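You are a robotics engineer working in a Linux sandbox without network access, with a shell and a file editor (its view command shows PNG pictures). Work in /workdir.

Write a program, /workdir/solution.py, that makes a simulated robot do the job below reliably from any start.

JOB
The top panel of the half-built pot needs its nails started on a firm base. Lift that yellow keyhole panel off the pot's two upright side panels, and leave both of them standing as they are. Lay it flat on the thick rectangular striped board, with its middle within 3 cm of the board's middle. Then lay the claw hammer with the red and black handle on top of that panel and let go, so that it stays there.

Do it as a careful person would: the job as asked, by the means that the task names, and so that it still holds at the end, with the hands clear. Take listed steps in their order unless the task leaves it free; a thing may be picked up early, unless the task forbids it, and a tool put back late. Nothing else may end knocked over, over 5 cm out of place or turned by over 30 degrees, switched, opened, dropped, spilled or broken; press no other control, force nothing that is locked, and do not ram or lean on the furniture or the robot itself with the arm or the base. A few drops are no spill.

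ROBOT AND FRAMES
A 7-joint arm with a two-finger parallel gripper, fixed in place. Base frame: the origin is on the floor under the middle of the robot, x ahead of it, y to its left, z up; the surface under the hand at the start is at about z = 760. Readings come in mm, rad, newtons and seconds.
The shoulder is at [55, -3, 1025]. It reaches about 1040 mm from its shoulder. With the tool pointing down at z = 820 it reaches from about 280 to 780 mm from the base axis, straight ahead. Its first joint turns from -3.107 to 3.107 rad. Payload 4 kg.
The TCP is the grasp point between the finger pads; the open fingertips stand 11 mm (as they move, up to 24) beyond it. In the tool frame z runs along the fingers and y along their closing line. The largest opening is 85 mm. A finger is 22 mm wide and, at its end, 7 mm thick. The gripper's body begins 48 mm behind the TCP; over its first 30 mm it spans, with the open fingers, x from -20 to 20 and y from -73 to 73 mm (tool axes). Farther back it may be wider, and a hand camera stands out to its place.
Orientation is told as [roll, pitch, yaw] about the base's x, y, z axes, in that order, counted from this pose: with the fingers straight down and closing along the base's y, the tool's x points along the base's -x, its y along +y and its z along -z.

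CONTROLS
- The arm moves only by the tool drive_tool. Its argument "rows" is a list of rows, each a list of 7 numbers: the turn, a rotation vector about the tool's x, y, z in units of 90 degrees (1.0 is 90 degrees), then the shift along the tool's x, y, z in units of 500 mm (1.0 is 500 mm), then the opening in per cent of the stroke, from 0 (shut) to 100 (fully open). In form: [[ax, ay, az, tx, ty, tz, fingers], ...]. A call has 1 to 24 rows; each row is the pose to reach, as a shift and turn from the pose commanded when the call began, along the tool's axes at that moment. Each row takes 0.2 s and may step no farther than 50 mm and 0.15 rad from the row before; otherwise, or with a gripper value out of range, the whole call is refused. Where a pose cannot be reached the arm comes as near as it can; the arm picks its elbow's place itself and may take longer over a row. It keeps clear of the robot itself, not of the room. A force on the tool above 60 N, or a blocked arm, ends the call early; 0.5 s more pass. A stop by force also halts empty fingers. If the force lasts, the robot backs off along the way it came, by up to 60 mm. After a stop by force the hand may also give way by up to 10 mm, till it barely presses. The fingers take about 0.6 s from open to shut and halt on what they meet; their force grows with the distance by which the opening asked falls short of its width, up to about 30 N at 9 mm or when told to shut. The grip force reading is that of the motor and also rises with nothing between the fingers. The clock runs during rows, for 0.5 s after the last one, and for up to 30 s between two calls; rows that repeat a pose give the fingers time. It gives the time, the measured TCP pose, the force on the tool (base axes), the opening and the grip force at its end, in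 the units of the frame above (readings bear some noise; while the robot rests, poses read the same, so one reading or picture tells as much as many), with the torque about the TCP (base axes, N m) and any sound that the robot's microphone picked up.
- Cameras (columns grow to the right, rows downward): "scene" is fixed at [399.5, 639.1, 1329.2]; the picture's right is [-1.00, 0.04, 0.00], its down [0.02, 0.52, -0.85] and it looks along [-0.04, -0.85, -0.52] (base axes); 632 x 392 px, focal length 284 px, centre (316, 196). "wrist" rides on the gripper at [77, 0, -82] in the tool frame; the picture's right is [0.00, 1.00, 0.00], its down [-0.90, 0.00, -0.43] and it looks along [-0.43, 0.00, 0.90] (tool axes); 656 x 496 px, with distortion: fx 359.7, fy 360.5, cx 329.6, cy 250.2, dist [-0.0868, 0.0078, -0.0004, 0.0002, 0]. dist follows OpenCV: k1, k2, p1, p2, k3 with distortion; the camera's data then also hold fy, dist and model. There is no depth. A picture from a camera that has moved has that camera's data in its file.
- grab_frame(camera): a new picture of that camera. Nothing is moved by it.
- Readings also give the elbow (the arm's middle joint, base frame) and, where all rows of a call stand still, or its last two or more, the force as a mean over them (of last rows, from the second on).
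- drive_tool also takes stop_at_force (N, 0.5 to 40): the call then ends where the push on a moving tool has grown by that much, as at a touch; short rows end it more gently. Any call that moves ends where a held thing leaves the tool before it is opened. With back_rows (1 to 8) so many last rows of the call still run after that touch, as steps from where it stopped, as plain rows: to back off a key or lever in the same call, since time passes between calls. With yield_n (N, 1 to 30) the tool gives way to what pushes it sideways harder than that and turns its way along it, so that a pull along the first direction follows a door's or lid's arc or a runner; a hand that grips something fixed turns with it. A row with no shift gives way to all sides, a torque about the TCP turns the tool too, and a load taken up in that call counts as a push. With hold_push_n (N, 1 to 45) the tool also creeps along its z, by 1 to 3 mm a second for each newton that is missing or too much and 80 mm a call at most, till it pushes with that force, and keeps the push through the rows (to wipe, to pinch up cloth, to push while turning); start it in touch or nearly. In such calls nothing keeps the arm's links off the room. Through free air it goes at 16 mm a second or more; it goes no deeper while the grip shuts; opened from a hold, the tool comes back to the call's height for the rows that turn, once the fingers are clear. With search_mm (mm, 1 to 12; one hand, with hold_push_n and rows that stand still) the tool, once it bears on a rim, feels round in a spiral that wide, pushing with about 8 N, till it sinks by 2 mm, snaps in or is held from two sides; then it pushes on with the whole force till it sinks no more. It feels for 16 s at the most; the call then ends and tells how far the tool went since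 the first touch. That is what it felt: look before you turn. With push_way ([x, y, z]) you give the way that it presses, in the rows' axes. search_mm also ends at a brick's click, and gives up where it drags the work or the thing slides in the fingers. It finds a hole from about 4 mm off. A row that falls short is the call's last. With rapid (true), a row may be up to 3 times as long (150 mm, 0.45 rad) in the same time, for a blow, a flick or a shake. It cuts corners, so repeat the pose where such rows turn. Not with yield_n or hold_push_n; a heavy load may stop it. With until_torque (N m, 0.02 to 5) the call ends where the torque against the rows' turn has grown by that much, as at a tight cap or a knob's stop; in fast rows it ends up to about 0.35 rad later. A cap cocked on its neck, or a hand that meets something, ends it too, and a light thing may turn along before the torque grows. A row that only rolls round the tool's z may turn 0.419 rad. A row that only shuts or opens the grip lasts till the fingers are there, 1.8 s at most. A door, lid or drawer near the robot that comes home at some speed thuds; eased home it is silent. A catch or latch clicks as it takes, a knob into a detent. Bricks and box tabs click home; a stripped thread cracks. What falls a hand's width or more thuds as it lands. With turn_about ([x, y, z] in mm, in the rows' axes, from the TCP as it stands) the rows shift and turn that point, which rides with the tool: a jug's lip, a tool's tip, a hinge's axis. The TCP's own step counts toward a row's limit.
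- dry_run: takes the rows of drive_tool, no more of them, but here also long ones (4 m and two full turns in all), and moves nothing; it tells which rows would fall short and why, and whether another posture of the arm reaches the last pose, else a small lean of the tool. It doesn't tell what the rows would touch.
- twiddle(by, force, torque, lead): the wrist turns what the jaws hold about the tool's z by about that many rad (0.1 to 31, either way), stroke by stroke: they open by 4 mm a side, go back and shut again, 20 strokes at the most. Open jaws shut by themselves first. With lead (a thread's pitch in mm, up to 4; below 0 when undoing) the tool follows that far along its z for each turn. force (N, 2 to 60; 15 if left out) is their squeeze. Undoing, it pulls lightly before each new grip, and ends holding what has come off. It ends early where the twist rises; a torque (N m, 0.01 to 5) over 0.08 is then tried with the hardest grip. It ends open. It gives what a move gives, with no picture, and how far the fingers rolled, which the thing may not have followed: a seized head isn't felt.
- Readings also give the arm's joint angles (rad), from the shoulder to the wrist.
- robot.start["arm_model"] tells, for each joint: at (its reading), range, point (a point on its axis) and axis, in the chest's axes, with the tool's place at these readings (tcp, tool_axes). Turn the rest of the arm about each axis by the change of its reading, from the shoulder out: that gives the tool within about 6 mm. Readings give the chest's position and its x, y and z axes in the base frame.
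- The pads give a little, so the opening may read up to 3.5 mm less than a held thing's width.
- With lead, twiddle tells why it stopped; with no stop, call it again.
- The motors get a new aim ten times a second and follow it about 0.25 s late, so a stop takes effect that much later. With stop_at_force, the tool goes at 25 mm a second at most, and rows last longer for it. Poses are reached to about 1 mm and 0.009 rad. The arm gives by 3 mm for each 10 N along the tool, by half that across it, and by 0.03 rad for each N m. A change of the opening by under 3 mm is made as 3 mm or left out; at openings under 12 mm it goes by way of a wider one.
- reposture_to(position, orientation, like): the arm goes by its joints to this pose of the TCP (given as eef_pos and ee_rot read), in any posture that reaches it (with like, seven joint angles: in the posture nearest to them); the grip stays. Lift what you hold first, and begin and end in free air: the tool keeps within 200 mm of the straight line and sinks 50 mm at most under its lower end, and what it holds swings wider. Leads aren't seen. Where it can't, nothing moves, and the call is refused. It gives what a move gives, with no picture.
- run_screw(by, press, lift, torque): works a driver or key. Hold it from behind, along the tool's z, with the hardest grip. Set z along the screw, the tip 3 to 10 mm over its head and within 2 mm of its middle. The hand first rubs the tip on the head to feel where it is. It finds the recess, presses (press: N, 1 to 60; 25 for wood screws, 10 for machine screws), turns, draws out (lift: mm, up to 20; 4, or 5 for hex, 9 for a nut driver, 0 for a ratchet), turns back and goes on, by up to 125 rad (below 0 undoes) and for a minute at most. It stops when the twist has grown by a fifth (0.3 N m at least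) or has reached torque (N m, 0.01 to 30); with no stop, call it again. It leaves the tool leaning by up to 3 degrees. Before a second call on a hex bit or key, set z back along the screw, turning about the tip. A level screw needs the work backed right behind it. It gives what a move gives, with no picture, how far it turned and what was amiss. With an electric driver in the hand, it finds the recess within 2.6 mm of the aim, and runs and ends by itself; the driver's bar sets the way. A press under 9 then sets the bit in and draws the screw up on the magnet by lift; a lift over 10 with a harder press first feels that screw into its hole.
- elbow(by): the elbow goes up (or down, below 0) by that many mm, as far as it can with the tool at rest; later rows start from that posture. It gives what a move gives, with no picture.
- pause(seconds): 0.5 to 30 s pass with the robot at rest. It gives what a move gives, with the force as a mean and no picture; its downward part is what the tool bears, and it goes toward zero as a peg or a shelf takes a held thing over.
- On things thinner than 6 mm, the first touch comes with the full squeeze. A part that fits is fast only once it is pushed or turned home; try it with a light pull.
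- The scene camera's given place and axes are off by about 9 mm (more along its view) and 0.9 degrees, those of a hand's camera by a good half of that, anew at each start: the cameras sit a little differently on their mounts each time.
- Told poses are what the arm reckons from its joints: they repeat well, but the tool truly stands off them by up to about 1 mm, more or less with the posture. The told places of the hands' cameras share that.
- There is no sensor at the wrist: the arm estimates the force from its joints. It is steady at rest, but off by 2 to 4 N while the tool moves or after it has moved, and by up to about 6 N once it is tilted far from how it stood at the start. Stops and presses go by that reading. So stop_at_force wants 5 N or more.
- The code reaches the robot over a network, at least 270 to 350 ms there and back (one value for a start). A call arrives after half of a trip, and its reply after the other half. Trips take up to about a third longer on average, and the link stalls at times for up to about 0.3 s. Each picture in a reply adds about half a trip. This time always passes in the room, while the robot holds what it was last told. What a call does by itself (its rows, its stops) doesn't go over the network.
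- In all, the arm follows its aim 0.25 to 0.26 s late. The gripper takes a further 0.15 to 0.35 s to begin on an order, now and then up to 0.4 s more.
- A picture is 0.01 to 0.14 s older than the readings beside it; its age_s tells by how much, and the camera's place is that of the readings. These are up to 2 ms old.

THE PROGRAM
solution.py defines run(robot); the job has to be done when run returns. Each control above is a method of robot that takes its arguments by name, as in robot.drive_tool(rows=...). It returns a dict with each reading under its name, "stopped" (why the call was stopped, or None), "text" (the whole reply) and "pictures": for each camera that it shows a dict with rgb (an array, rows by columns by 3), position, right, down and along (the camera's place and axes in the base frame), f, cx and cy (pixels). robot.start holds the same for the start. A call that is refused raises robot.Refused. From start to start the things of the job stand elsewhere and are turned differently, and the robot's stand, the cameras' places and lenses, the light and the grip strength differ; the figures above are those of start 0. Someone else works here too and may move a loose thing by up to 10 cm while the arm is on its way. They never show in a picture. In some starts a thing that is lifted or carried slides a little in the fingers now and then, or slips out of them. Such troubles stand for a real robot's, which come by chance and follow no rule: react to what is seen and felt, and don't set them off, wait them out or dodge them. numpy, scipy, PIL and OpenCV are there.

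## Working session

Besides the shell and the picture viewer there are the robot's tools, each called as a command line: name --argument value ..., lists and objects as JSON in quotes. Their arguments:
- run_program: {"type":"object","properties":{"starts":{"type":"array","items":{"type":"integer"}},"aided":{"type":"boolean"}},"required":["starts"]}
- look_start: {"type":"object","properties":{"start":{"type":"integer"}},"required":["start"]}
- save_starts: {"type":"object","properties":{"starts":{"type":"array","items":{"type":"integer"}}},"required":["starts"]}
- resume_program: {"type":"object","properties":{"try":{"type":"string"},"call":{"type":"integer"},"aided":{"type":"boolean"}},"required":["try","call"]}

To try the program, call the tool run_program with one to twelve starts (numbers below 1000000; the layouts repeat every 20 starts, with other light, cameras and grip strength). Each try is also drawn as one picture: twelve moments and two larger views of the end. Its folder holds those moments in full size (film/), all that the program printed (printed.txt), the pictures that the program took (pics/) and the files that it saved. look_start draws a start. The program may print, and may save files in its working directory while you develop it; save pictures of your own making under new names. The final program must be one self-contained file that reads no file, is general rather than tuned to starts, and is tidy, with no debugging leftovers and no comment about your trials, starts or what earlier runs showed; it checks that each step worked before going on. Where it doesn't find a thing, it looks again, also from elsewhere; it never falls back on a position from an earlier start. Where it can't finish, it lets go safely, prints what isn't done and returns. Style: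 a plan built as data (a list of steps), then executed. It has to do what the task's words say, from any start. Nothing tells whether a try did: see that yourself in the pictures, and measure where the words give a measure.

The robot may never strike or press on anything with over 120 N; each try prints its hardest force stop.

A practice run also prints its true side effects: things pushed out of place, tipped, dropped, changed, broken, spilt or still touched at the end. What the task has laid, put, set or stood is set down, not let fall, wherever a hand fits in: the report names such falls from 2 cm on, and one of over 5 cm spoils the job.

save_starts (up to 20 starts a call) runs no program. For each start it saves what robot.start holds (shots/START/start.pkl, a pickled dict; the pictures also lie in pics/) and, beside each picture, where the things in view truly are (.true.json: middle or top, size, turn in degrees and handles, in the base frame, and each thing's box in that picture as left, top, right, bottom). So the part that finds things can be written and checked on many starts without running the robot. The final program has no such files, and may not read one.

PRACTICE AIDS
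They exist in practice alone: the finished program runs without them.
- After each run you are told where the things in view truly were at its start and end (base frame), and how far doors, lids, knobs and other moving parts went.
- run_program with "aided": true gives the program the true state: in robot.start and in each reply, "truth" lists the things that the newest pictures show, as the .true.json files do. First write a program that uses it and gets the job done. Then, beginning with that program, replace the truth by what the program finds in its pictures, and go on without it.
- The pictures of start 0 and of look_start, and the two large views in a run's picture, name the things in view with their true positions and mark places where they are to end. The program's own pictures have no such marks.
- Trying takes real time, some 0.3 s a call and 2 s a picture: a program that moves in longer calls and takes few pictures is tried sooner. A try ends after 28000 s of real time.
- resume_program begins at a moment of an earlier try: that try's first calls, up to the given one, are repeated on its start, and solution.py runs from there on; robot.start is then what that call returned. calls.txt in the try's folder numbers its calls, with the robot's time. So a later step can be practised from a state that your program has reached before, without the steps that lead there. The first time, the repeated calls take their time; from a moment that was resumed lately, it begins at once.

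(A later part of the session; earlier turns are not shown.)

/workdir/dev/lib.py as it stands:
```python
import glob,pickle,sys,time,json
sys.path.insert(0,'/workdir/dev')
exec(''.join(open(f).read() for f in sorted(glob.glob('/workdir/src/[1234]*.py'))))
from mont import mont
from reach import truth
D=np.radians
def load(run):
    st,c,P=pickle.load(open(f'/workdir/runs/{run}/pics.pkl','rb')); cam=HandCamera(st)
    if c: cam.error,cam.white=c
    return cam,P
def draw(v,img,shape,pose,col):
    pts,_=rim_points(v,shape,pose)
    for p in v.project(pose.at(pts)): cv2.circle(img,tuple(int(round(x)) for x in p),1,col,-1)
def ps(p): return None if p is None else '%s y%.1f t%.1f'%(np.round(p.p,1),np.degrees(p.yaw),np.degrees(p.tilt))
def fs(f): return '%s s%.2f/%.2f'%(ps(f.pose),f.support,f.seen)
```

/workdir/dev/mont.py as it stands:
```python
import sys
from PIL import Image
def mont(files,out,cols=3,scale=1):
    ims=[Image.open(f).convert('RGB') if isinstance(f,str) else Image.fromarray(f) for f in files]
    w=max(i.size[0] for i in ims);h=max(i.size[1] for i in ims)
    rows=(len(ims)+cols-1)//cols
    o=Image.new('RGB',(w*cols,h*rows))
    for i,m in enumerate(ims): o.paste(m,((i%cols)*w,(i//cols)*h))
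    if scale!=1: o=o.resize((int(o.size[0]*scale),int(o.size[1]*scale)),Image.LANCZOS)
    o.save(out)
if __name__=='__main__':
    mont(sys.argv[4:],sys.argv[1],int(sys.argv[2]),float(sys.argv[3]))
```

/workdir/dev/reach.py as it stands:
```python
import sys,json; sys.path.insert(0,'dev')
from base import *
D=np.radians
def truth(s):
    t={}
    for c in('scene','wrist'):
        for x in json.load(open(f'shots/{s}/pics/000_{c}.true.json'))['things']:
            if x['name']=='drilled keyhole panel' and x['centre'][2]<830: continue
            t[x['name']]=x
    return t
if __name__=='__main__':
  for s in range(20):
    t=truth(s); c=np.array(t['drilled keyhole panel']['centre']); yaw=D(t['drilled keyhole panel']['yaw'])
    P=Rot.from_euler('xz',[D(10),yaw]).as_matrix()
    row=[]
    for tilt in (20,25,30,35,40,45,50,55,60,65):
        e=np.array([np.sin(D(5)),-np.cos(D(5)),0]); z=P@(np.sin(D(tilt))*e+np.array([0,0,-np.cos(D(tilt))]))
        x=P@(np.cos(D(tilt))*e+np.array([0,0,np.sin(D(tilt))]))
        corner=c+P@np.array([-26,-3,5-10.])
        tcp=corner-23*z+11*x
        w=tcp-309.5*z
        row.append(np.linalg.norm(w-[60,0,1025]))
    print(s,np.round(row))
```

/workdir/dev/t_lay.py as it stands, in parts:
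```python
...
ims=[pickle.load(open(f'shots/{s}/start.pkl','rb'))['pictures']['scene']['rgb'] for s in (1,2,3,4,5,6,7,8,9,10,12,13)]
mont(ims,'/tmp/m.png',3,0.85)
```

run_program --starts '[0,1,12,13]' --aided true

```text
start 0: the program ran to its end; ended at 254 s after 109 calls; force stops 0; side effects: none; picture: runs/007_start0/film.png
truly, at the start (base frame, mm): drilled keyhole panel middle [812.0, -177.0, 836.0], turned 38.0 degrees; scrap board middle [468.0, 134.0, 772.0], turned -94.0 degrees; claw hammer middle [593.0, -238.0, 773.0], turned -123.0 degrees; plain panel middle [841.0, -146.0, 798.0], turned 123.0 degrees; plain panel middle [776.0, -197.0, 798.0], turned 133.0 degrees; drill trigger middle [399.0, -479.0, 785.0], slid to -0.0 (shut 0.0, open 8.0); electric drill middle [410.0, -472.0, 784.0], turned -8.0 degrees
truly, at the end (base frame, mm): drilled keyhole panel middle [469.0, 135.0, 790.0], turned 86.0 degrees; scrap board middle [468.0, 134.0, 772.0], turned -94.0 degrees; claw hammer middle [492.0, 127.0, 807.0], turned -4.0 degrees; plain panel middle [841.0, -146.0, 798.0], turned 123.0 degrees; plain panel middle [776.0, -197.0, 798.0], turned 133.0 degrees; wooden pot middle [572.0, 303.0, 841.0], turned -88.0 degrees; wooden pot middle [673.0, 318.0, 842.0], turned -89.0 degrees; wooden pot middle [664.0, 422.0, 841.0], turned -88.0 degrees
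truly, parts that move: drill trigger slides from 0 (shut) to 8 (open) mm: -0 at the start, -0 to -0 on the way, -0 at the end; drill chuck turns from 0 (shut) to 360 (open) degrees: -0 at the start, -0 to -0 on the way, -0 at the end; pliers handle turns from 0 (shut) to 30 (open) degrees: 0 at the start, 0 to 0 on the way, 0 at the end
lay the panel on the board: the panel is held up above its place
Done: the panel lies on the board and the hammer on the panel.

start 1: the program ran to its end; ended at 271 s after 112 calls; force stops 0; side effects: none; picture: runs/007_start1/film.png
truly, at the start (base frame, mm): drilled keyhole panel middle [812.0, -227.0, 836.0], turned 38.0 degrees; scrap board middle [510.0, -35.0, 772.0], turned 22.0 degrees; claw hammer middle [593.0, -288.0, 773.0], turned -123.0 degrees; plain panel middle [841.0, -196.0, 798.0], turned 123.0 degrees; plain panel middle [776.0, -247.0, 798.0], turned 133.0 degrees; wooden pot middle [572.0, 253.0, 841.0], turned -88.0 degrees; wooden pot middle [673.0, 268.0, 842.0], turned -89.0 degrees; wooden pot middle [664.0, 372.0, 841.0], turned -88.0 degrees; wooden pot middle [665.0, 475.0, 841.0], turned 2.0 degrees; wooden pot middle [810.0, 264.0, 841.0], turned -86.0 degrees; wooden pot middle [787.0, 381.0, 842.0], turned -85.0 degrees
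truly, at the end (base frame, mm): drilled keyhole panel middle [511.0, -34.0, 790.0], turned -158.0 degrees; scrap board middle [510.0, -35.0, 772.0], turned 22.0 degrees; claw hammer middle [506.0, -11.0, 807.0], turned 112.0 degrees; plain panel middle [841.0, -196.0, 798.0], turned 123.0 degrees; plain panel middle [776.0, -247.0, 798.0], turned 133.0 degrees; wooden pot middle [572.0, 253.0, 841.0], turned -88.0 degrees; wooden pot middle [673.0, 268.0, 842.0], turned -89.0 degrees; drilled keyhole panel middle [821.0, 61.0, 799.0], turned -118.0 degrees
truly, parts that move: drill trigger slides from 0 (shut) to 8 (open) mm: -0 at the start, -0 to -0 on the way, -0 at the end
check the result: the hammer is not on the panel
Done: the panel lies on the board and the hammer on the panel.

start 12: the program ran to its end; ended at 414 s after 186 calls; force stops 0; side effects: none; picture: runs/007_start12/film.png
truly, at the start (base frame, mm): drilled keyhole panel middle [379.0, -841.0, 836.0], turned -7.0 degrees; scrap board middle [280.0, -440.0, 772.0], turned -60.0 degrees; claw hammer middle [180.0, -729.0, 773.0], turned -168.0 degrees; plain panel middle [421.0, -839.0, 798.0], turned 78.0 degrees; plain panel middle [339.0, -829.0, 798.0], turned 88.0 degrees; drill trigger middle [-127.0, -762.0, 785.0], slid to -0.0 (shut 0.0, open 8.0); electric drill middle [-114.0, -765.0, 784.0], turned -53.0 degrees
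truly, at the end (base frame, mm): drilled keyhole panel middle [279.0, -440.0, 790.0], turned 120.0 degrees; scrap board middle [280.0, -440.0, 772.0], turned -60.0 degrees; claw hammer middle [303.0, -435.0, 807.0], turned 31.0 degrees; plain panel middle [421.0, -839.0, 798.0], turned 78.0 degrees; plain panel middle [339.0, -829.0, 798.0], turned 88.0 degrees; wooden pot middle [548.0, -332.0, 841.0], turned -133.0 degrees; tool drawer middle [272.0, -371.0, 636.0], slid to 0.0 (shut 0.0, open 300.0); wooden pot middle [630.0, -392.0, 842.0], turned -134.0 degrees
truly, parts that move: drill trigger slides from 0 (shut) to 8 (open) mm: -0 at the start, -0 to -0 on the way, -0 at the end; drill chuck turns from 0 (shut) to 360 (open) degrees: -0 at the start, -0 to -0 on the way, -0 at the end; tool drawer slides from 0 (shut) to 300 (open) mm: 0 at the start, 0 to 0 on the way, 0 at the end
check the result: the panel is not flat on the board's middle
check the result: the panel is not flat on the board's middle
check the result: the panel is not flat on the board's middle
check the result: the panel is not flat on the board's middle
Not done: check the result

start 13: the program ran to its end; ended at 449 s after 193 calls; force stops 0; side effects: none; picture: runs/007_start13/film.png
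truly, at the start (base frame, mm): drilled keyhole panel middle [812.0, 273.0, 836.0], turned 38.0 degrees; scrap board middle [533.0, 449.0, 772.0], turned 153.0 degrees; claw hammer middle [593.0, 212.0, 773.0], turned -123.0 degrees; plain panel middle [841.0, 304.0, 798.0], turned 123.0 degrees; plain panel middle [776.0, 253.0, 798.0], turned 133.0 degrees
truly, at the end (base frame, mm): drilled keyhole panel middle [533.0, 451.0, 790.0], turned 153.0 degrees; scrap board middle [533.0, 449.0, 772.0], turned 153.0 degrees; claw hammer middle [596.0, 214.0, 773.0], turned -123.0 degrees; plain panel middle [841.0, 304.0, 798.0], turned 123.0 degrees; plain panel middle [776.0, 253.0, 798.0], turned 133.0 degrees; nail middle [700.0, 135.0, 763.0], turned -15.0 degrees; nail middle [722.0, 159.0, 763.0], turned -3.0 degrees; nail middle [697.0, 127.0, 763.0], turned -22.0 degrees; nail middle [692.0, 121.0, 763.0], turned -28.0 degrees; clear tub middle [748.0, 122.0, 789.0], turned -121.0 degrees; nail middle [762.0, 152.0, 763.0], turned -32.0 degrees; nail middle [725.0, 103.0, 763.0], turned -34.0 degrees; nail middle [750.0, 110.0, 763.0], turned -50.0 degrees; nail middle [781.0, 129.0, 763.0], turned -13.0 degrees; nail middle [788.0, 130.0, 763.0], turned -55.0 degrees; nail middle [768.0, 89.0, 763.0], turned -20.0 degrees
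truly, parts that move: drill trigger slides from 0 (shut) to 8 (open) mm: -0 at the start, -0 to -0 on the way, -0 at the end; tool drawer slides from 0 (shut) to 300 (open) mm: 0 at the start, 0 to 0 on the way, 0 at the end; drill chuck turns from 0 (shut) to 360 (open) degrees: -0 at the start, -0 to -0 on the way, -0 at the end; nail drawer slides from 0 (shut) to 300 (open) mm: 0 at the start, 0 to 0 on the way, 0 at the end
lay the hammer on the panel: the panel is not flat on the board's middle
lay the hammer on the panel: the panel is not flat on the board's middle
lay the hammer on the panel: the panel is not flat on the board's middle
lay the hammer on the panel: the panel is not flat on the board's middle
Not done: lay the hammer on the panel, check the result
```

```bash
cd /workdir && cat > dev/show.sh <<'EOF'
#!/bin/sh
# show.sh run from-step [n]
sed -n "/^STEP $2/,\$p" /workdir/runs/$1/log.txt | grep -v '^    search' | sed 's/ q \[[^]]*\]//; s/ pl\[[^]]*\] y[-0-9.]* t[0-9]*//g; s/stopped in row \([0-9]*\): the force on the tool changed.*/STOP\1/; s/, /,/g' | head -${3:-60} | cut -c1-200
EOF
chmod +x dev/show.sh; dev/show.sh 007_start0 "lift the panel" 125
```

```text
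STEP lift the panel
  #25 drive n3 t62  [402.3,121.1,1012.3] [ 0.    0.3  -2.82] F [-1.0,-2.2,0.4] M [0.42,-0.31,0.11] w 47.1  
  #26 drive n22 t68  [788.9,-199.5,978.1] [-0.01  0.27  2.32] F [-1.5,-1.8,0.3] M [0.24,-0.29,0.16] w 47.1  
  #27 drive n10 t71 10.0 [800.4,-204.8,935.7] [-0.01  0.27  2.32] F [-1.3,-0.9,1.5] M [0.13,-0.32,0.17] w 47.1  
  #28 pic11 dr[812,-177,836] y38.0 t10 sc[468,134,772] y-94.0 t0 cl[593,-238,773] y-123.0 t3
    refit [ 812.8 -177.3  841.7] y37.8 t9.5 s0.98/0.79
  #29 drive n10 t74 10.0 [793.6,-199.0,887.8] [-0.01  0.27  2.32] F [-0.5,-0.8,0.4] M [0.15,-0.15,0.19] w 47.1  
  #30 pic12 dr[812,-177,836] y38.0 t10 sc[468,134,772] y-94.0 t0 cl[593,-238,773] y-123.0 t3
    refit [ 812.8 -177.6  841.5] y37.8 t9.8 s1.00/0.73
  #31 drive n4 t77 10.0 [791.9,-197.2,871.6] [-0.02  0.27  2.31] F [0.2,0.1,2.0] M [0.04,-0.12,0.12] w 47.1  
  #32 drive n13 t80 5.0 [791.7,-195.0,855.2] [-0.02  0.27  2.3 ] F [-0.7,-0.7,2.1] M [0.21,-0.22,0.23] w 47.1  
  #33 drive n3 t82  [791.7,-195.1,855.6] [-0.02  0.27  2.3 ] F [-0.8,-0.3,2.2] M [0.15,-0.23,0.22] w 36.1  
  #34 drive n7 t85  [791.1,-194.5,875.9] [-0.02  0.27  2.3 ] F [-0.5,-1.5,-0.6] M [0.17,-0.24,0.0] w 36.1  
  #35 drive n3 t86  [791.6,-194.0,904.1] [-0.02  0.27  2.3 ] F [0.1,-1.9,0.0] M [0.23,-0.11,0.15] w 35.6  
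STEP lay the panel on the board
  #36 drive n24 t92  [480.2,84.8,905.5] [ 0.    0.44 -3.13] F [-0.8,-2.1,1.2] M [0.29,-0.31,0.16] w 34.7  
  #37 drive n6 t94  [455.8,106.1,905.0] [ 0.    0.44 -3.13] F [-0.3,-0.3,0.1] M [0.11,-0.28,0.17] w 34.7  
  #38 drive n17 t98 10.0 [457.5,108.4,820.6] [-0.01  0.44 -3.13] F [-0.7,-0.3,1.1] M [0.01,-0.28,0.27] w 34.7  
  #39 pic13 dr[452,137,799] y88.0 t4 sc[468,134,772] y-94.0 t0 cl[593,-238,773] y-123.0 t3 dr[845,183,781] y-77.0 t10
    refit [450.9 134.6 814.7] y85.9 t8.2 s0.65/0.33
    refit_held_panel [452.9 136.5 811.7] y87.2 t10.4 s0.82/0.34
    refit [468.9 133.5 785. ] y85.7 t0.0 s1.00/0.49
  #40 drive n4 t101 10.0 [470.9,104.9,813.3] [-0.    0.62  3.12] F [-0.3,-2.5,0.5] M [0.16,-0.11,0.33] w 35.2  
  #41 drive n24 t102 5.0 [470.9,104.9,812.2] [-0.    0.62  3.12] F [-0.6,-2.5,2.5] M [0.22,-0.17,0.28] w 35.2 STOP4
  #42 drive n24 t104 9.0 [470.8,105.0,812.2] [-0.    0.62  3.12] F [-0.3,-2.1,1.1] M [0.19,-0.24,0.3] w 35.2 STOP5
SETBACK lay the panel on the board Setback('the panel is held up above its place')
  #43 drive n1 t106 10.0 [469.7,106.2,812.7] [-0.    0.63  3.12] F [-0.3,-1.7,-0.7] M [0.24,-0.17,0.19] w 35.2  
  #44 drive n24 t107 5.0 [470.2,105.9,812.0] [-0.    0.63  3.12] F [-1.5,-1.2,1.3] M [0.16,-0.12,0.2] w 35.2 STOP3
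  #45 drive n24 t109 9.0 [470.2,106.0,812.0] [-0.    0.63  3.12] F [-1.1,-0.9,0.6] M [0.16,-0.14,0.18] w 35.2 STOP4
  #46 drive n18 t110 5.0 [470.3,106.0,812.0] [-0.    0.63  3.12] F [-2.0,-0.6,0.9] M [0.1,-0.27,0.15] w 35.2 STOP2
  #47 drive n18 t112 9.0 [470.4,106.0,812.0] [-0.    0.63  3.12] F [-1.6,-1.0,1.9] M [0.18,-0.18,0.2] w 35.2 STOP3
  #48 drive n3 t114  [470.4,106.0,812.0] [-0.    0.63  3.12] F [-1.9,-1.2,1.3] M [0.23,-0.28,0.23] w 46.7  
  #49 drive n8 t116  [470.5,105.9,846.5] [-0.    0.63  3.12] F [1.0,-1.0,0.5] M [0.11,-0.03,0.16] w 46.7  
  #50 drive n10 t119  [470.0,106.0,980.4] [-0.    0.63  3.12] F [-1.7,-0.9,-0.3] M [-0.02,-0.45,0.09] w 46.7  
STEP find the panel
  #51 drive n3 t121  [470.0,106.1,980.2] [-0.    0.63  3.12] F [-1.5,-1.0,-0.2] M [0.01,-0.41,0.13] w 84.9  
  #52 drive n9 t124  [400.4,119.7,1011.8] [ 0.    0.3  -2.82] F [0.5,0.9,1.5] M [-0.08,-0.09,-0.08] w 84.9  
  #53 pic14 dr[469,134,790] y86.0 t0 sc[468,134,772] y-94.0 t0 cl[593,-238,773] y-123.0 t3
    spot_panel [469.8 134.8 792.8] y86.3 t0.4
STEP find the board
  #54 drive n2 t128  [400.5,119.8,1011.7] [ 0.    0.3  -2.83] F [0.3,1.1,0.4] M [-0.1,-0.12,-0.09] w 84.9  
  #55 pic15 dr[469,134,790] y86.0 t0 sc[468,134,772] y-94.0 t0 cl[593,-238,773] y-123.0 t3
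    spot_board [468.6 134.4 785. ] y85.8 t0.0
STEP lift the panel
  #56 drive n3 t130  [400.5,119.7,1011.7] [ 0.    0.3  -2.83] F [0.4,1.0,0.3] M [-0.11,-0.14,-0.08] w 46.7  
  #57 drive n6 t132  [466.2,107.3,979.8] [ 0.    0.44 -3.12] F [0.4,-0.6,-1.2] M [-0.02,-0.24,0.19] w 46.7  
  #58 drive n19 t137 10.0 [465.7,106.5,888.2] [ 0.    0.44 -3.12] F [0.2,1.1,1.1] M [-0.09,-0.13,0.07] w 46.7  
  #59 pic16 dr[469,134,790] y86.0 t0 sc[468,134,772] y-94.0 t0 cl[593,-238,773] y-123.0 t3 dr[845,183,781] y-77.0 t10
    refit [469.6 133.9 794.4] y86.3 t0.5 s0.99/0.78
  #60 drive n10 t141 10.0 [465.6,106.3,839.6] [-0.01  0.43 -3.12] F [-0.7,-2.2,1.1] M [0.24,-0.16,0.2] w 46.7  
  #61 pic17 dr[469,134,790] y86.0 t0 sc[468,134,772] y-94.0 t0 cl[593,-238,773] y-123.0 t3 dr[845,183,781] y-77.0 t10
    refit [469.8 133.6 794.4] y86.2 t0.7 s0.98/0.74
  #62 drive n3 t143 10.0 [465.8,105.6,825.0] [-0.01  0.43 -3.12] F [-0.7,-0.7,1.4] M [0.1,-0.1,0.19] w 46.7  
  #63 drive n11 t146 5.0 [466.8,105.6,810.5] [-0.01  0.44 -3.13] F [0.7,0.9,0.4] M [-0.11,0.03,0.12] w 46.7  
  #64 drive n3 t148  [466.6,105.8,811.3] [-0.01  0.44 -3.13] F [0.3,0.3,0.2] M [-0.06,-0.01,0.05] w 36.1  
  #65 drive n7 t151  [466.5,105.6,831.1] [-0.01  0.44 -3.13] F [-0.3,1.2,1.7] M [-0.21,-0.11,-0.04] w 36.1  
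  #66 drive n6 t153  [465.9,105.4,905.1] [-0.01  0.43 -3.13] F [-0.3,1.0,1.7] M [-0.04,-0.14,-0.02] w 36.1  
STEP lay the panel on the board
  #67 drive n17 t158 10.0 [457.6,107.0,823.7] [ 0.    0.44 -3.13] F [-0.4,-1.0,-0.1] M [0.06,-0.22,0.2] w 36.1  
  #68 pic18 dr[461,135,802] y86.0 t1 sc[468,134,772] y-94.0 t0 cl[593,-238,773] y-123.0 t3 dr[845,183,781] y-77.0 t10
    refit [461.4 133.7 807.3] y85.7 t0.9 s1.00/0.37
    refit_held_panel [461.8 133.8 806.4] y86.0 t1.1 s0.98/0.39
    refit [469.3 133.4 785. ] y85.7 t0.0 s1.00/0.54
  #69 drive n2 t160 10.0 [465.4,107.5,821.0] [ 0.02  0.43 -3.12] F [-0.2,-0.5,1.4] M [-0.05,-0.09,0.14] w 36.1  
  #70 drive n24 t163 5.0 [465.9,106.6,812.4] [ 0.01  0.43 -3.14] F [0.9,-0.9,0.9] M [0.02,0.07,0.16] w 35.6 STOP11
  #71 drive n3 t165  [466.0,106.8,812.7] [ 0.02  0.43 -3.13] F [-1.2,0.5,0.7] M [-0.09,-0.25,0.03] w 47.6  
  #72 drive n8 t167  [465.8,106.8,848.1] [ 0.02  0.43 -3.13] F [-0.5,0.2,0.3] M [-0.11,-0.18,-0.1] w 47.6  
STEP check the panel
  #73 drive n10 t170  [465.9,106.5,980.0] [ 0.02  0.43 -3.13] F [0.1,-0.4,1.1] M [0.05,-0.15,-0.01] w 47.6  
  #74 drive n3 t172  [465.9,106.5,979.7] [ 0.02  0.43 -3.13] F [0.2,-0.5,1.2] M [0.06,-0.14,0.04] w 85.1  
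  #75 drive n6 t174  [401.8,119.4,1020.9] [-0.    0.3  -2.83] F [0.3,-0.3,-0.4] M [0.15,-0.29,0.06] w 85.1  
  #76 pic19 dr[469,135,790] y86.0 t0 sc[468,134,772] y-94.0 t0 cl[593,-238,773] y-123.0 t3
    spot_panel [469.3 135.4 792.6] y85.7 t0.3
  #77 drive n2 t177  [400.6,119.3,1011.8] [ 0.    0.3  -2.83] F [-0.9,-1.0,1.5] M [0.12,-0.41,0.12] w 85.1  
  #78 pic20 dr[469,135,790] y86.0 t0 sc[468,134,772] y-94.0 t0 cl[593,-238,773] y-123.0 t3
    spot_board [468.5 134.6 785. ] y85.8 t0.0
STEP find the hammer
    spot_hammer [ 599.6 -226.7  808. ] y-124.4 t0.0
  #79 drive n15 t182  [539.5,-192.9,1035.2] [0.   0.3  2.75] F [-1.0,-0.2,1.9] M [-0.02,-0.18,0.07] w 85.1  
  #80 pic21 dr[469,135,790] y86.0 t0 sc[468,134,772] y-94.0 t0 cl[593,-238,773] y-123.0 t3
    spot_hammer [ 615.6 -217.6  773. ] y-124.2 t0.0
STEP lift the hammer
  #81 drive n3 t184  [539.4,-192.7,1035.4] [0.   0.3  2.75] F [-1.1,-0.3,1.9] M [-0.03,-0.2,0.06] w 60.5  
  #82 drive n24 t190  [591.6,-242.7,984.2] [0.   0.   0.97] F [1.7,0.2,-0.3] M [-0.18,0.12,0.11] w 60.5  
  #83 drive n6 t192  [595.7,-246.8,980.2] [0.   0.   0.97] F [-0.3,-2.0,2.1] M [0.18,-0.18,0.05] w 60.5  
  #84 drive n24 t198 10.0 [596.4,-246.5,860.8] [-0.   -0.    0.98] F [-1.4,-0.5,-0.1] M [-0.1,-0.37,0.12] w 60.5  
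  #85 drive n6 t200 10.0 [596.9,-246.1,831.3] [-0.   -0.    0.98] F [-1.9,-0.5,2.2] M [0.0,-0.48,0.23] w 60.5  
  #86 pic22 dr[469,135,790] y86.0 t0 sc[468,134,772] y-94.0 t0 cl[593,-238,773] y-123.0 t3
    spot_hammer [ 617.9 -212.6  773. ] y-124.0 t0.0
  #87 drive n3 t203  [596.9,-246.2,831.6] [-0.   -0.    0.98] F [-1.9,-0.5,2.3] M [0.02,-0.48,0.23] w 46.5  
  #88 drive n9 t206 10.0 [617.7,-212.4,821.7] [-0.    0.    0.98] F [0.4,0.0,-0.1] M [-0.16,-0.25,0.13] w 46.5  
  #89 drive n24 t211 5.0 [618.0,-212.7,790.8] [ 0.   -0.    0.98] F [0.9,-2.4,2.0] M [0.33,0.01,0.08] w 46.5  
  #90 drive n3 t213 5.0 [617.8,-212.7,786.6] [ 0.   -0.    0.98] F [0.3,-2.4,1.8] M [0.34,-0.09,0.15] w 46.5  
  #91 drive n3 t215  [617.5,-212.7,786.6] [ 0.   -0.    0.98] F [0.4,-2.3,1.6] M [0.35,0.07,0.18] w 23.2  
  #92 drive n7 t217  [617.8,-212.3,806.6] [ 0.   -0.    0.98] F [-2.2,0.1,-2.9] M [-0.04,-0.46,-0.08] w 23.2  
  #93 drive n7 t220  [618.1,-213.1,905.5] [ 0.   -0.    0.98] F [-1.7,-0.2,-4.2] M [-0.06,-0.44,-0.05] w 23.2  
STEP lay the hammer on the panel
  #94 drive n24 t225  [483.5,76.7,905.2] [ 0.   -0.    3.03] F [0.4,0.0,-3.8] M [0.0,-0.34,0.1] w 23.2  
  #95 drive n10 t228  [456.0,136.0,904.9] [ 0.   -0.    3.06] F [0.0,-1.3,-2.6] M [0.24,-0.38,0.0] w 23.2  
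  #96 drive n12 t232 10.0 [456.6,136.7,846.8] [ 0.01 -0.    3.06] F [-0.5,-1.6,-3.0] M [0.25,-0.26,0.17] w 23.2  
  #97 pic23 dr[469,135,790] y86.0 t0 sc[468,134,772] y-94.0 t0 cl[490,127,842] y-5.0 t20 dr[845,183,781] y-77.0 t10
    refit [476.4 133.7 792.6] y85.6 t0.3 s0.92/0.45
  #98 drive n4 t234 10.0 [457.2,136.9,831.1] [ 0.   -0.    3.07] F [0.2,-1.1,2.0] M [0.11,-0.18,0.14] w 23.2  
  #99 drive n24 t237 5.0 [457.0,136.8,820.0] [ 0.01 -0.    3.08] F [0.3,0.8,-0.7] M [-0.11,-0.22,0.22] w 23.2 STOP11
  #100 drive n3 t239  [457.0,136.9,820.1] [ 0.01 -0.    3.07] F [-0.2,-0.1,2.2] M [0.07,-0.25,0.17] w 47.6  
  #101 drive n8 t241  [457.0,136.9,855.0] [ 0.01 -0.    3.07] F [0.3,-0.8,-0.2] M [0.2,-0.16,-0.01] w 47.6  
STEP check the result
  #102 drive n9 t244  [456.9,136.1,980.3] [ 0.01 -0.    3.07] F [-0.6,-0.6,-1.2] M [0.1,-0.19,-0.12] w 47.6  
  #103 drive n3 t246  [456.8,136.1,980.1] [ 0.01 -0.    3.07] F [-0.6,-0.5,-1.1] M [0.07,-0.21,-0.13] w 85.1  
  #104 drive n8 t249  [422.1,132.3,1041.2] [-0.    0.15 -2.81] F [-1.9,-0.5,1.4] M [-0.01,-0.44,-0.07] w 85.1  
  #105 pic24 dr[469,135,790] y86.0 t0 sc[468,134,772] y-94.0 t0 cl[492,127,807] y-4.0 t1
    spot_hammer [464.6 137.2 808. ] y-4.3 t0.0
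  #106 drive n3 t251  [400.9,119.8,1019.4] [-0.    0.3  -2.82] F [-0.9,-1.7,1.2] M [0.13,-0.22,0.18] w 85.1  
  #107 pic25 dr[469,135,790] y86.0 t0 sc[468,134,772] y-94.0 t0 cl[492,127,807] y-4.0 t1
    spot_panel [469.1 135.3 792.7] y85.7 t0.1
  #108 drive n2 t254  [400.4,121.5,1011.6] [-0.    0.3  -2.82] F [-0.4,-0.6,1.0] M [0.07,-0.22,0.18] w 85.1  
  #109 pic26 dr[469,135,790] y86.0 t0 sc[468,134,772] y-94.0 t0 cl[492,127,807] y-4.0 t1
    spot_board [468.5 134.8 785. ] y85.8 t0.0
```

```bash
cd /workdir && for r in 007_start1 007_start12 007_start13; do echo == $r; dev/show.sh $r "lay the panel" 400 | grep -v ' drive ' | head -44; done
```

```text
== 007_start1
STEP lay the panel on the board
  #31 pic9 dr[516,-39,802] y-158.0 t0 sc[510,-35,772] y22.0 t0 cl[593,-288,773] y-123.0 t3 dr[845,133,781] y-77.0 t10 dr[843,156,768] y-74.0 t0
    refit [514.7 -38.9 805.9] y-158.3 t0.5 s0.96/0.46
    refit_held_panel [514.6 -39.6 806.9] y-158.8 t1.8 s0.98/0.48
    refit [508.6 -33.9 785. ] y21.5 t0.0 s1.00/0.54
STEP check the panel
  #40 pic10 dr[510,-34,790] y-158.0 t0 sc[510,-35,772] y22.0 t0 cl[593,-288,773] y-123.0 t3
    spot_panel [511.5 -31.8 794.5] y-158.0 t0.3
  #42 pic11 dr[510,-34,790] y-158.0 t0 sc[510,-35,772] y22.0 t0 cl[593,-288,773] y-123.0 t3
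    spot_board [511.6 -32.8 785. ] y21.6 t0.0
STEP find the hammer
    spot_hammer None
    spot_hammer None
    spot_hammer None
    spot_hammer [ 616.3 -268.5  773. ] y-124.2 t0.0
  #44 pic12 dr[510,-34,790] y-158.0 t0 sc[510,-35,772] y22.0 t0 cl[593,-288,773] y-123.0 t3
    spot_hammer [ 616.2 -267.   773. ] y-123.7 t0.0
STEP lift the hammer
  #50 pic13 dr[510,-34,790] y-158.0 t0 sc[510,-35,772] y22.0 t0 cl[593,-288,773] y-123.0 t3
    spot_hammer [ 618.6 -262.6  773. ] y-123.9 t0.0
STEP lay the hammer on the panel
  #62 pic14 dr[510,-34,790] y-158.0 t0 sc[510,-35,772] y22.0 t0 cl[510,-9,843] y112.0 t21 dr[845,133,781] y-77.0 t10 dr[843,156,768] y-74.0 t0
    refit [507.9 -30.7 794.5] y-158.1 t0.3 s0.91/0.41
STEP check the result
  #71 pic15 dr[510,-34,790] y-158.0 t0 sc[510,-35,772] y22.0 t0 cl[511,-8,807] y112.0 t1
    spot_hammer [517.  -35.2 808. ] y111.6 t0.0
  #73 pic16 dr[510,-34,790] y-158.0 t0 sc[510,-35,772] y22.0 t0 cl[511,-8,807] y112.0 t1
    spot_panel [499.1   4.6 769.8] y-158.1 t0.2
  #75 pic17 dr[510,-34,790] y-158.0 t0 sc[510,-35,772] y22.0 t0 cl[511,-8,807] y112.0 t1
    spot_board [512.  -33.1 785. ] y21.5 t0.0
SETBACK check the result Setback('the hammer is not on the panel')
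STEP find the hammer
  #77 pic18 dr[510,-34,790] y-158.0 t0 sc[510,-35,772] y22.0 t0 cl[511,-8,807] y112.0 t1
    spot_hammer [517.  -35.5 808. ] y111.6 t0.0
STEP lift the hammer
  #82 pic19 dr[510,-34,790] y-158.0 t0 sc[510,-35,772] y22.0 t0 cl[511,-8,807] y112.0 t1 dr[845,133,781] y-77.0 t10 dr[843,156,768] y-74.0 t0
    spot_hammer [516.  -41.2 808. ] y111.4 t0.0
STEP lay the hammer on the panel
  #91 pic20 dr[510,-34,790] y-158.0 t0 sc[510,-35,772] y22.0 t0 cl[498,23,840] y112.0 t23 dr[845,133,781] y-77.0 t10 dr[843,156,768] y-74.0 t0
    refit [494.4  11.8 769.8] y-158.3 t0.2 s0.36/0.40
  #94 pic21 dr[510,-34,790] y-158.0 t0 sc[510,-35,772] y22.0 t0 cl[336,-28,989] y112.0 t24
    spot_panel [507.7 -31.5 795.3] y-158.2 t0.6
  #96 pic22 dr[510,-34,790] y-158.0 t0 sc[510,-35,772] y22.0 t0 cl[351,-67,1005] y112.0 t24
    spot_board [508.  -32.1 785. ] y21.4 t0.0
== 007_start12
STEP lay the panel on the board
  #31 pic9 dr[273,-446,802] y122.0 t1 sc[280,-440,772] y-60.0 t0 cl[180,-729,773] y-168.0 t3 dr[656,-609,781] y-122.0 t10 dr[671,-592,768] y-119.0 t0
    refit [ 270.1 -447.6  806.8] y119.9 t3.7 s0.84/0.34
    refit_held_panel [ 272.2 -445.7  806.8] y122.2 t1.0 s1.00/0.35
    refit [ 279.1 -439.5  785. ] y120.2 t0.0 s1.00/0.50
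STEP check the panel
  #40 pic10 dr[280,-440,790] y120.0 t0 sc[280,-440,772] y-60.0 t0 cl[180,-729,773] y-168.0 t3
    spot_panel [ 280.3 -440.   793.6] y120.2 t1.1
  #42 pic11 dr[280,-440,790] y120.0 t0 sc[280,-440,772] y-60.0 t0 cl[180,-729,773] y-168.0 t3
    spot_board [ 280.3 -440.   785. ] y120.1 t0.0
STEP find the hammer
    spot_hammer [ 212.6 -733.   773. ] y-169.9 t0.0
  #44 pic12 dr[280,-440,790] y120.0 t0 sc[280,-440,772] y-60.0 t0 cl[180,-729,773] y-168.0 t3
    spot_hammer [ 209.3 -730.5  773. ] y-168.9 t0.0
STEP lift the hammer
  #50 pic13 dr[280,-440,790] y120.0 t0 sc[280,-440,772] y-60.0 t0 cl[180,-729,773] y-168.0 t3
    spot_hammer [ 216.2 -728.5  773. ] y-169.1 t0.0
STEP lay the hammer on the panel
  #62 pic14 dr[280,-440,790] y120.0 t0 sc[280,-440,772] y-60.0 t0 cl[304,-434,833] y31.0 t2
    refit [ 280.6 -438.1  793.6] y119.5 t1.1 s1.00/0.38
STEP check the result
  #71 pic15 dr[280,-440,790] y120.0 t0 sc[280,-440,772] y-60.0 t0 cl[304,-435,807] y31.0 t1
    spot_hammer [ 275.9 -443.6  808. ] y29.7 t0.0
  #73 pic16 dr[280,-440,790] y120.0 t0 sc[280,-440,772] y-60.0 t0 cl[304,-435,807] y31.0 t1
    spot_panel [ 257.6 -451.6  811.2] y120.0 t1.2
  #75 pic17 dr[280,-440,790] y120.0 t0 sc[280,-440,772] y-60.0 t0 cl[304,-435,807] y31.0 t1
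    spot_board [ 280.6 -440.   785. ] y120.1 t0.0
SETBACK check the result Setback("the panel is not flat on the board's middle")
STEP find the hammer
  #77 pic18 dr[280,-440,790] y120.0 t0 sc[280,-440,772] y-60.0 t0 cl[304,-435,807] y31.0 t1
    spot_hammer [ 275.6 -443.5  808. ] y29.7 t0.0
STEP lift the hammer
  #82 pic19 dr[280,-440,790] y120.0 t0 sc[280,-440,772] y-60.0 t0 cl[304,-435,807] y31.0 t1
    spot_hammer [ 270.  -445.8  808. ] y29.8 t0.0
STEP lay the hammer on the panel
  #91 pic20 dr[280,-440,790] y120.0 t0 sc[280,-440,772] y-60.0 t0 cl[280,-447,832] y31.0 t1
    refit [ 269.3 -440.2  811.2] y119.7 t1.2 s0.71/0.44
  #94 pic21 dr[280,-440,790] y120.0 t0 sc[280,-440,772] y-60.0 t0 cl[198,-291,1025] y31.0 t2
    spot_panel [ 280.1 -439.4  794.1] y120.2 t0.2
  #96 pic22 dr[280,-440,790] y120.0 t0 sc[280,-440,772] y-60.0 t0 cl[221,-279,999] y31.0 t3
    spot_board [ 280.6 -439.3  785. ] y120.0 t0.0
  #99 pic23 dr[280,-440,790] y120.0 t0 sc[280,-440,772] y-60.0 t0 cl[302,-436,838] y30.0 t14
    refit [ 280.  -438.6  794.1] y120.0 t0.2 s1.00/0.45
STEP check the result
== 007_start13
STEP lay the panel on the board
  #32 pic9 dr[530,444,800] y154.0 t0 sc[533,449,772] y153.0 t0 cl[593,212,773] y-123.0 t3 dr[845,633,781] y-77.0 t10 dr[843,656,768] y-74.0 t0
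    refit [530.4 440.8 807. ] y153.2 t1.5 s1.00/0.36
    refit_held_panel [530.5 442.4 806.1] y153.9 t0.2 s1.00/0.36
    refit [533.1 450.1 785. ] y153.1 t0.0 s1.00/0.51
STEP check the panel
  #40 pic10 dr[533,451,790] y153.0 t0 sc[533,449,772] y153.0 t0 cl[593,212,773] y-123.0 t3
    spot_panel [534.4 452.9 794.5] y153.1 t0.4
  #42 pic11 dr[533,451,790] y153.0 t0 sc[533,449,772] y153.0 t0 cl[593,212,773] y-123.0 t3
    spot_board [534.7 450.9 785. ] y153.1 t0.0
STEP find the hammer
    spot_hammer [615.3 234.  773. ] y-123.8 t0.0
  #44 pic12 dr[533,451,790] y153.0 t0 sc[533,449,772] y153.0 t0 cl[593,212,773] y-123.0 t3
    spot_hammer [616.8 233.1 773. ] y-124.0 t0.0
STEP lift the hammer
  #49 pic13 dr[533,451,790] y153.0 t0 sc[533,449,772] y153.0 t0 cl[593,212,773] y-123.0 t3
    spot_hammer [613.8 230.4 773. ] y-123.9 t0.0
STEP lay the hammer on the panel
  #59 pic14 dr[533,451,790] y153.0 t0 sc[533,449,772] y153.0 t0 cl[522,443,840] y-117.0 t20 dr[845,633,781] y-77.0 t10 dr[843,656,768] y-74.0 t0
    refit [534.4 452.9 794.5] y153.1 t0.4 s0.00/0.12
  #62 pic15 dr[533,451,790] y153.0 t0 sc[533,449,772] y153.0 t0 cl[612,317,1008] y-117.0 t20
    spot_panel [533.9 454.4 795. ] y153.0 t0.3
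  #64 pic16 dr[533,451,790] y153.0 t0 sc[533,449,772] y153.0 t0 cl[617,317,998] y-117.0 t20
    spot_board [538.1 461.6 785. ] y153.2 t0.0
  #67 pic17 dr[533,451,790] y153.0 t0 sc[533,449,772] y153.0 t0 cl[521,446,839] y-117.0 t21 dr[845,633,781] y-77.0 t10 dr[843,656,768] y-74.0 t0
    refit [533.9 454.4 795. ] y153.0 t0.3 s0.00/0.12
  #70 pic18 dr[533,451,790] y153.0 t0 sc[533,449,772] y153.0 t0 cl[612,318,1009] y-117.0 t21
    spot_panel [534.  454.2 794.7] y152.9 t0.7
  #72 pic19 dr[533,451,790] y153.0 t0 sc[533,449,772] y153.0 t0 cl[611,323,999] y-117.0 t22
    spot_board [555.2 495.6 785. ] y153.2 t0.0
SETBACK lay the hammer on the panel Setback("the panel is not flat on the board's middle")
STEP check the panel
  #81 pic20 dr[533,451,790] y153.0 t0 sc[533,449,772] y153.0 t0 cl[595,213,773] y-124.0 t3
    spot_panel [534.6 453.  794.6] y153.1 t0.7
  #83 pic21 dr[533,451,790] y153.0 t0 sc[533,449,772] y153.0 t0 cl[595,213,773] y-124.0 t3
    spot_board [534.4 450.9 785. ] y153.0 t0.0
STEP find the hammer
  #85 pic22 dr[533,451,790] y153.0 t0 sc[533,449,772] y153.0 t0 cl[595,213,773] y-124.0 t3
    spot_hammer [619.4 234.9 773. ] y-124.7 t0.0
STEP lift the hammer
  #90 pic23 dr[533,451,790] y153.0 t0 sc[533,449,772] y153.0 t0 cl[595,213,773] y-124.0 t3
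    spot_hammer [616.8 231.6 773. ] y-124.5 t0.0
STEP lay the hammer on the panel
  #100 pic24 dr[533,451,790] y153.0 t0 sc[533,449,772] y153.0 t0 cl[522,444,839] y-117.0 t18 dr[845,633,781] y-77.0 t10 dr[843,656,768] y-74.0 t0
```

```bash
cd /workdir && cat > dev/pics.py <<'EOF'
exec(open('/workdir/dev/lib.py').read())
ims=[]
for a in sys.argv[3:]:
    run,ids=a.split(':'); cam,P=load(run)
    for i in map(int,ids.split(',')):
        img=P[i][2]['rgb'].copy(); cv2.putText(img,f'{run[4:]} #{i}',(5,20),0,0.6,(255,255,255),2); ims.append(img)
mont(ims,'/tmp/m.png',int(sys.argv[1]),float(sys.argv[2]))
EOF
python dev/pics.py 3 0.85 007_start0:13,22,23 007_start1:16 007_start12:14,16 007_start13:13,14,19
```

```text
(no output)
```

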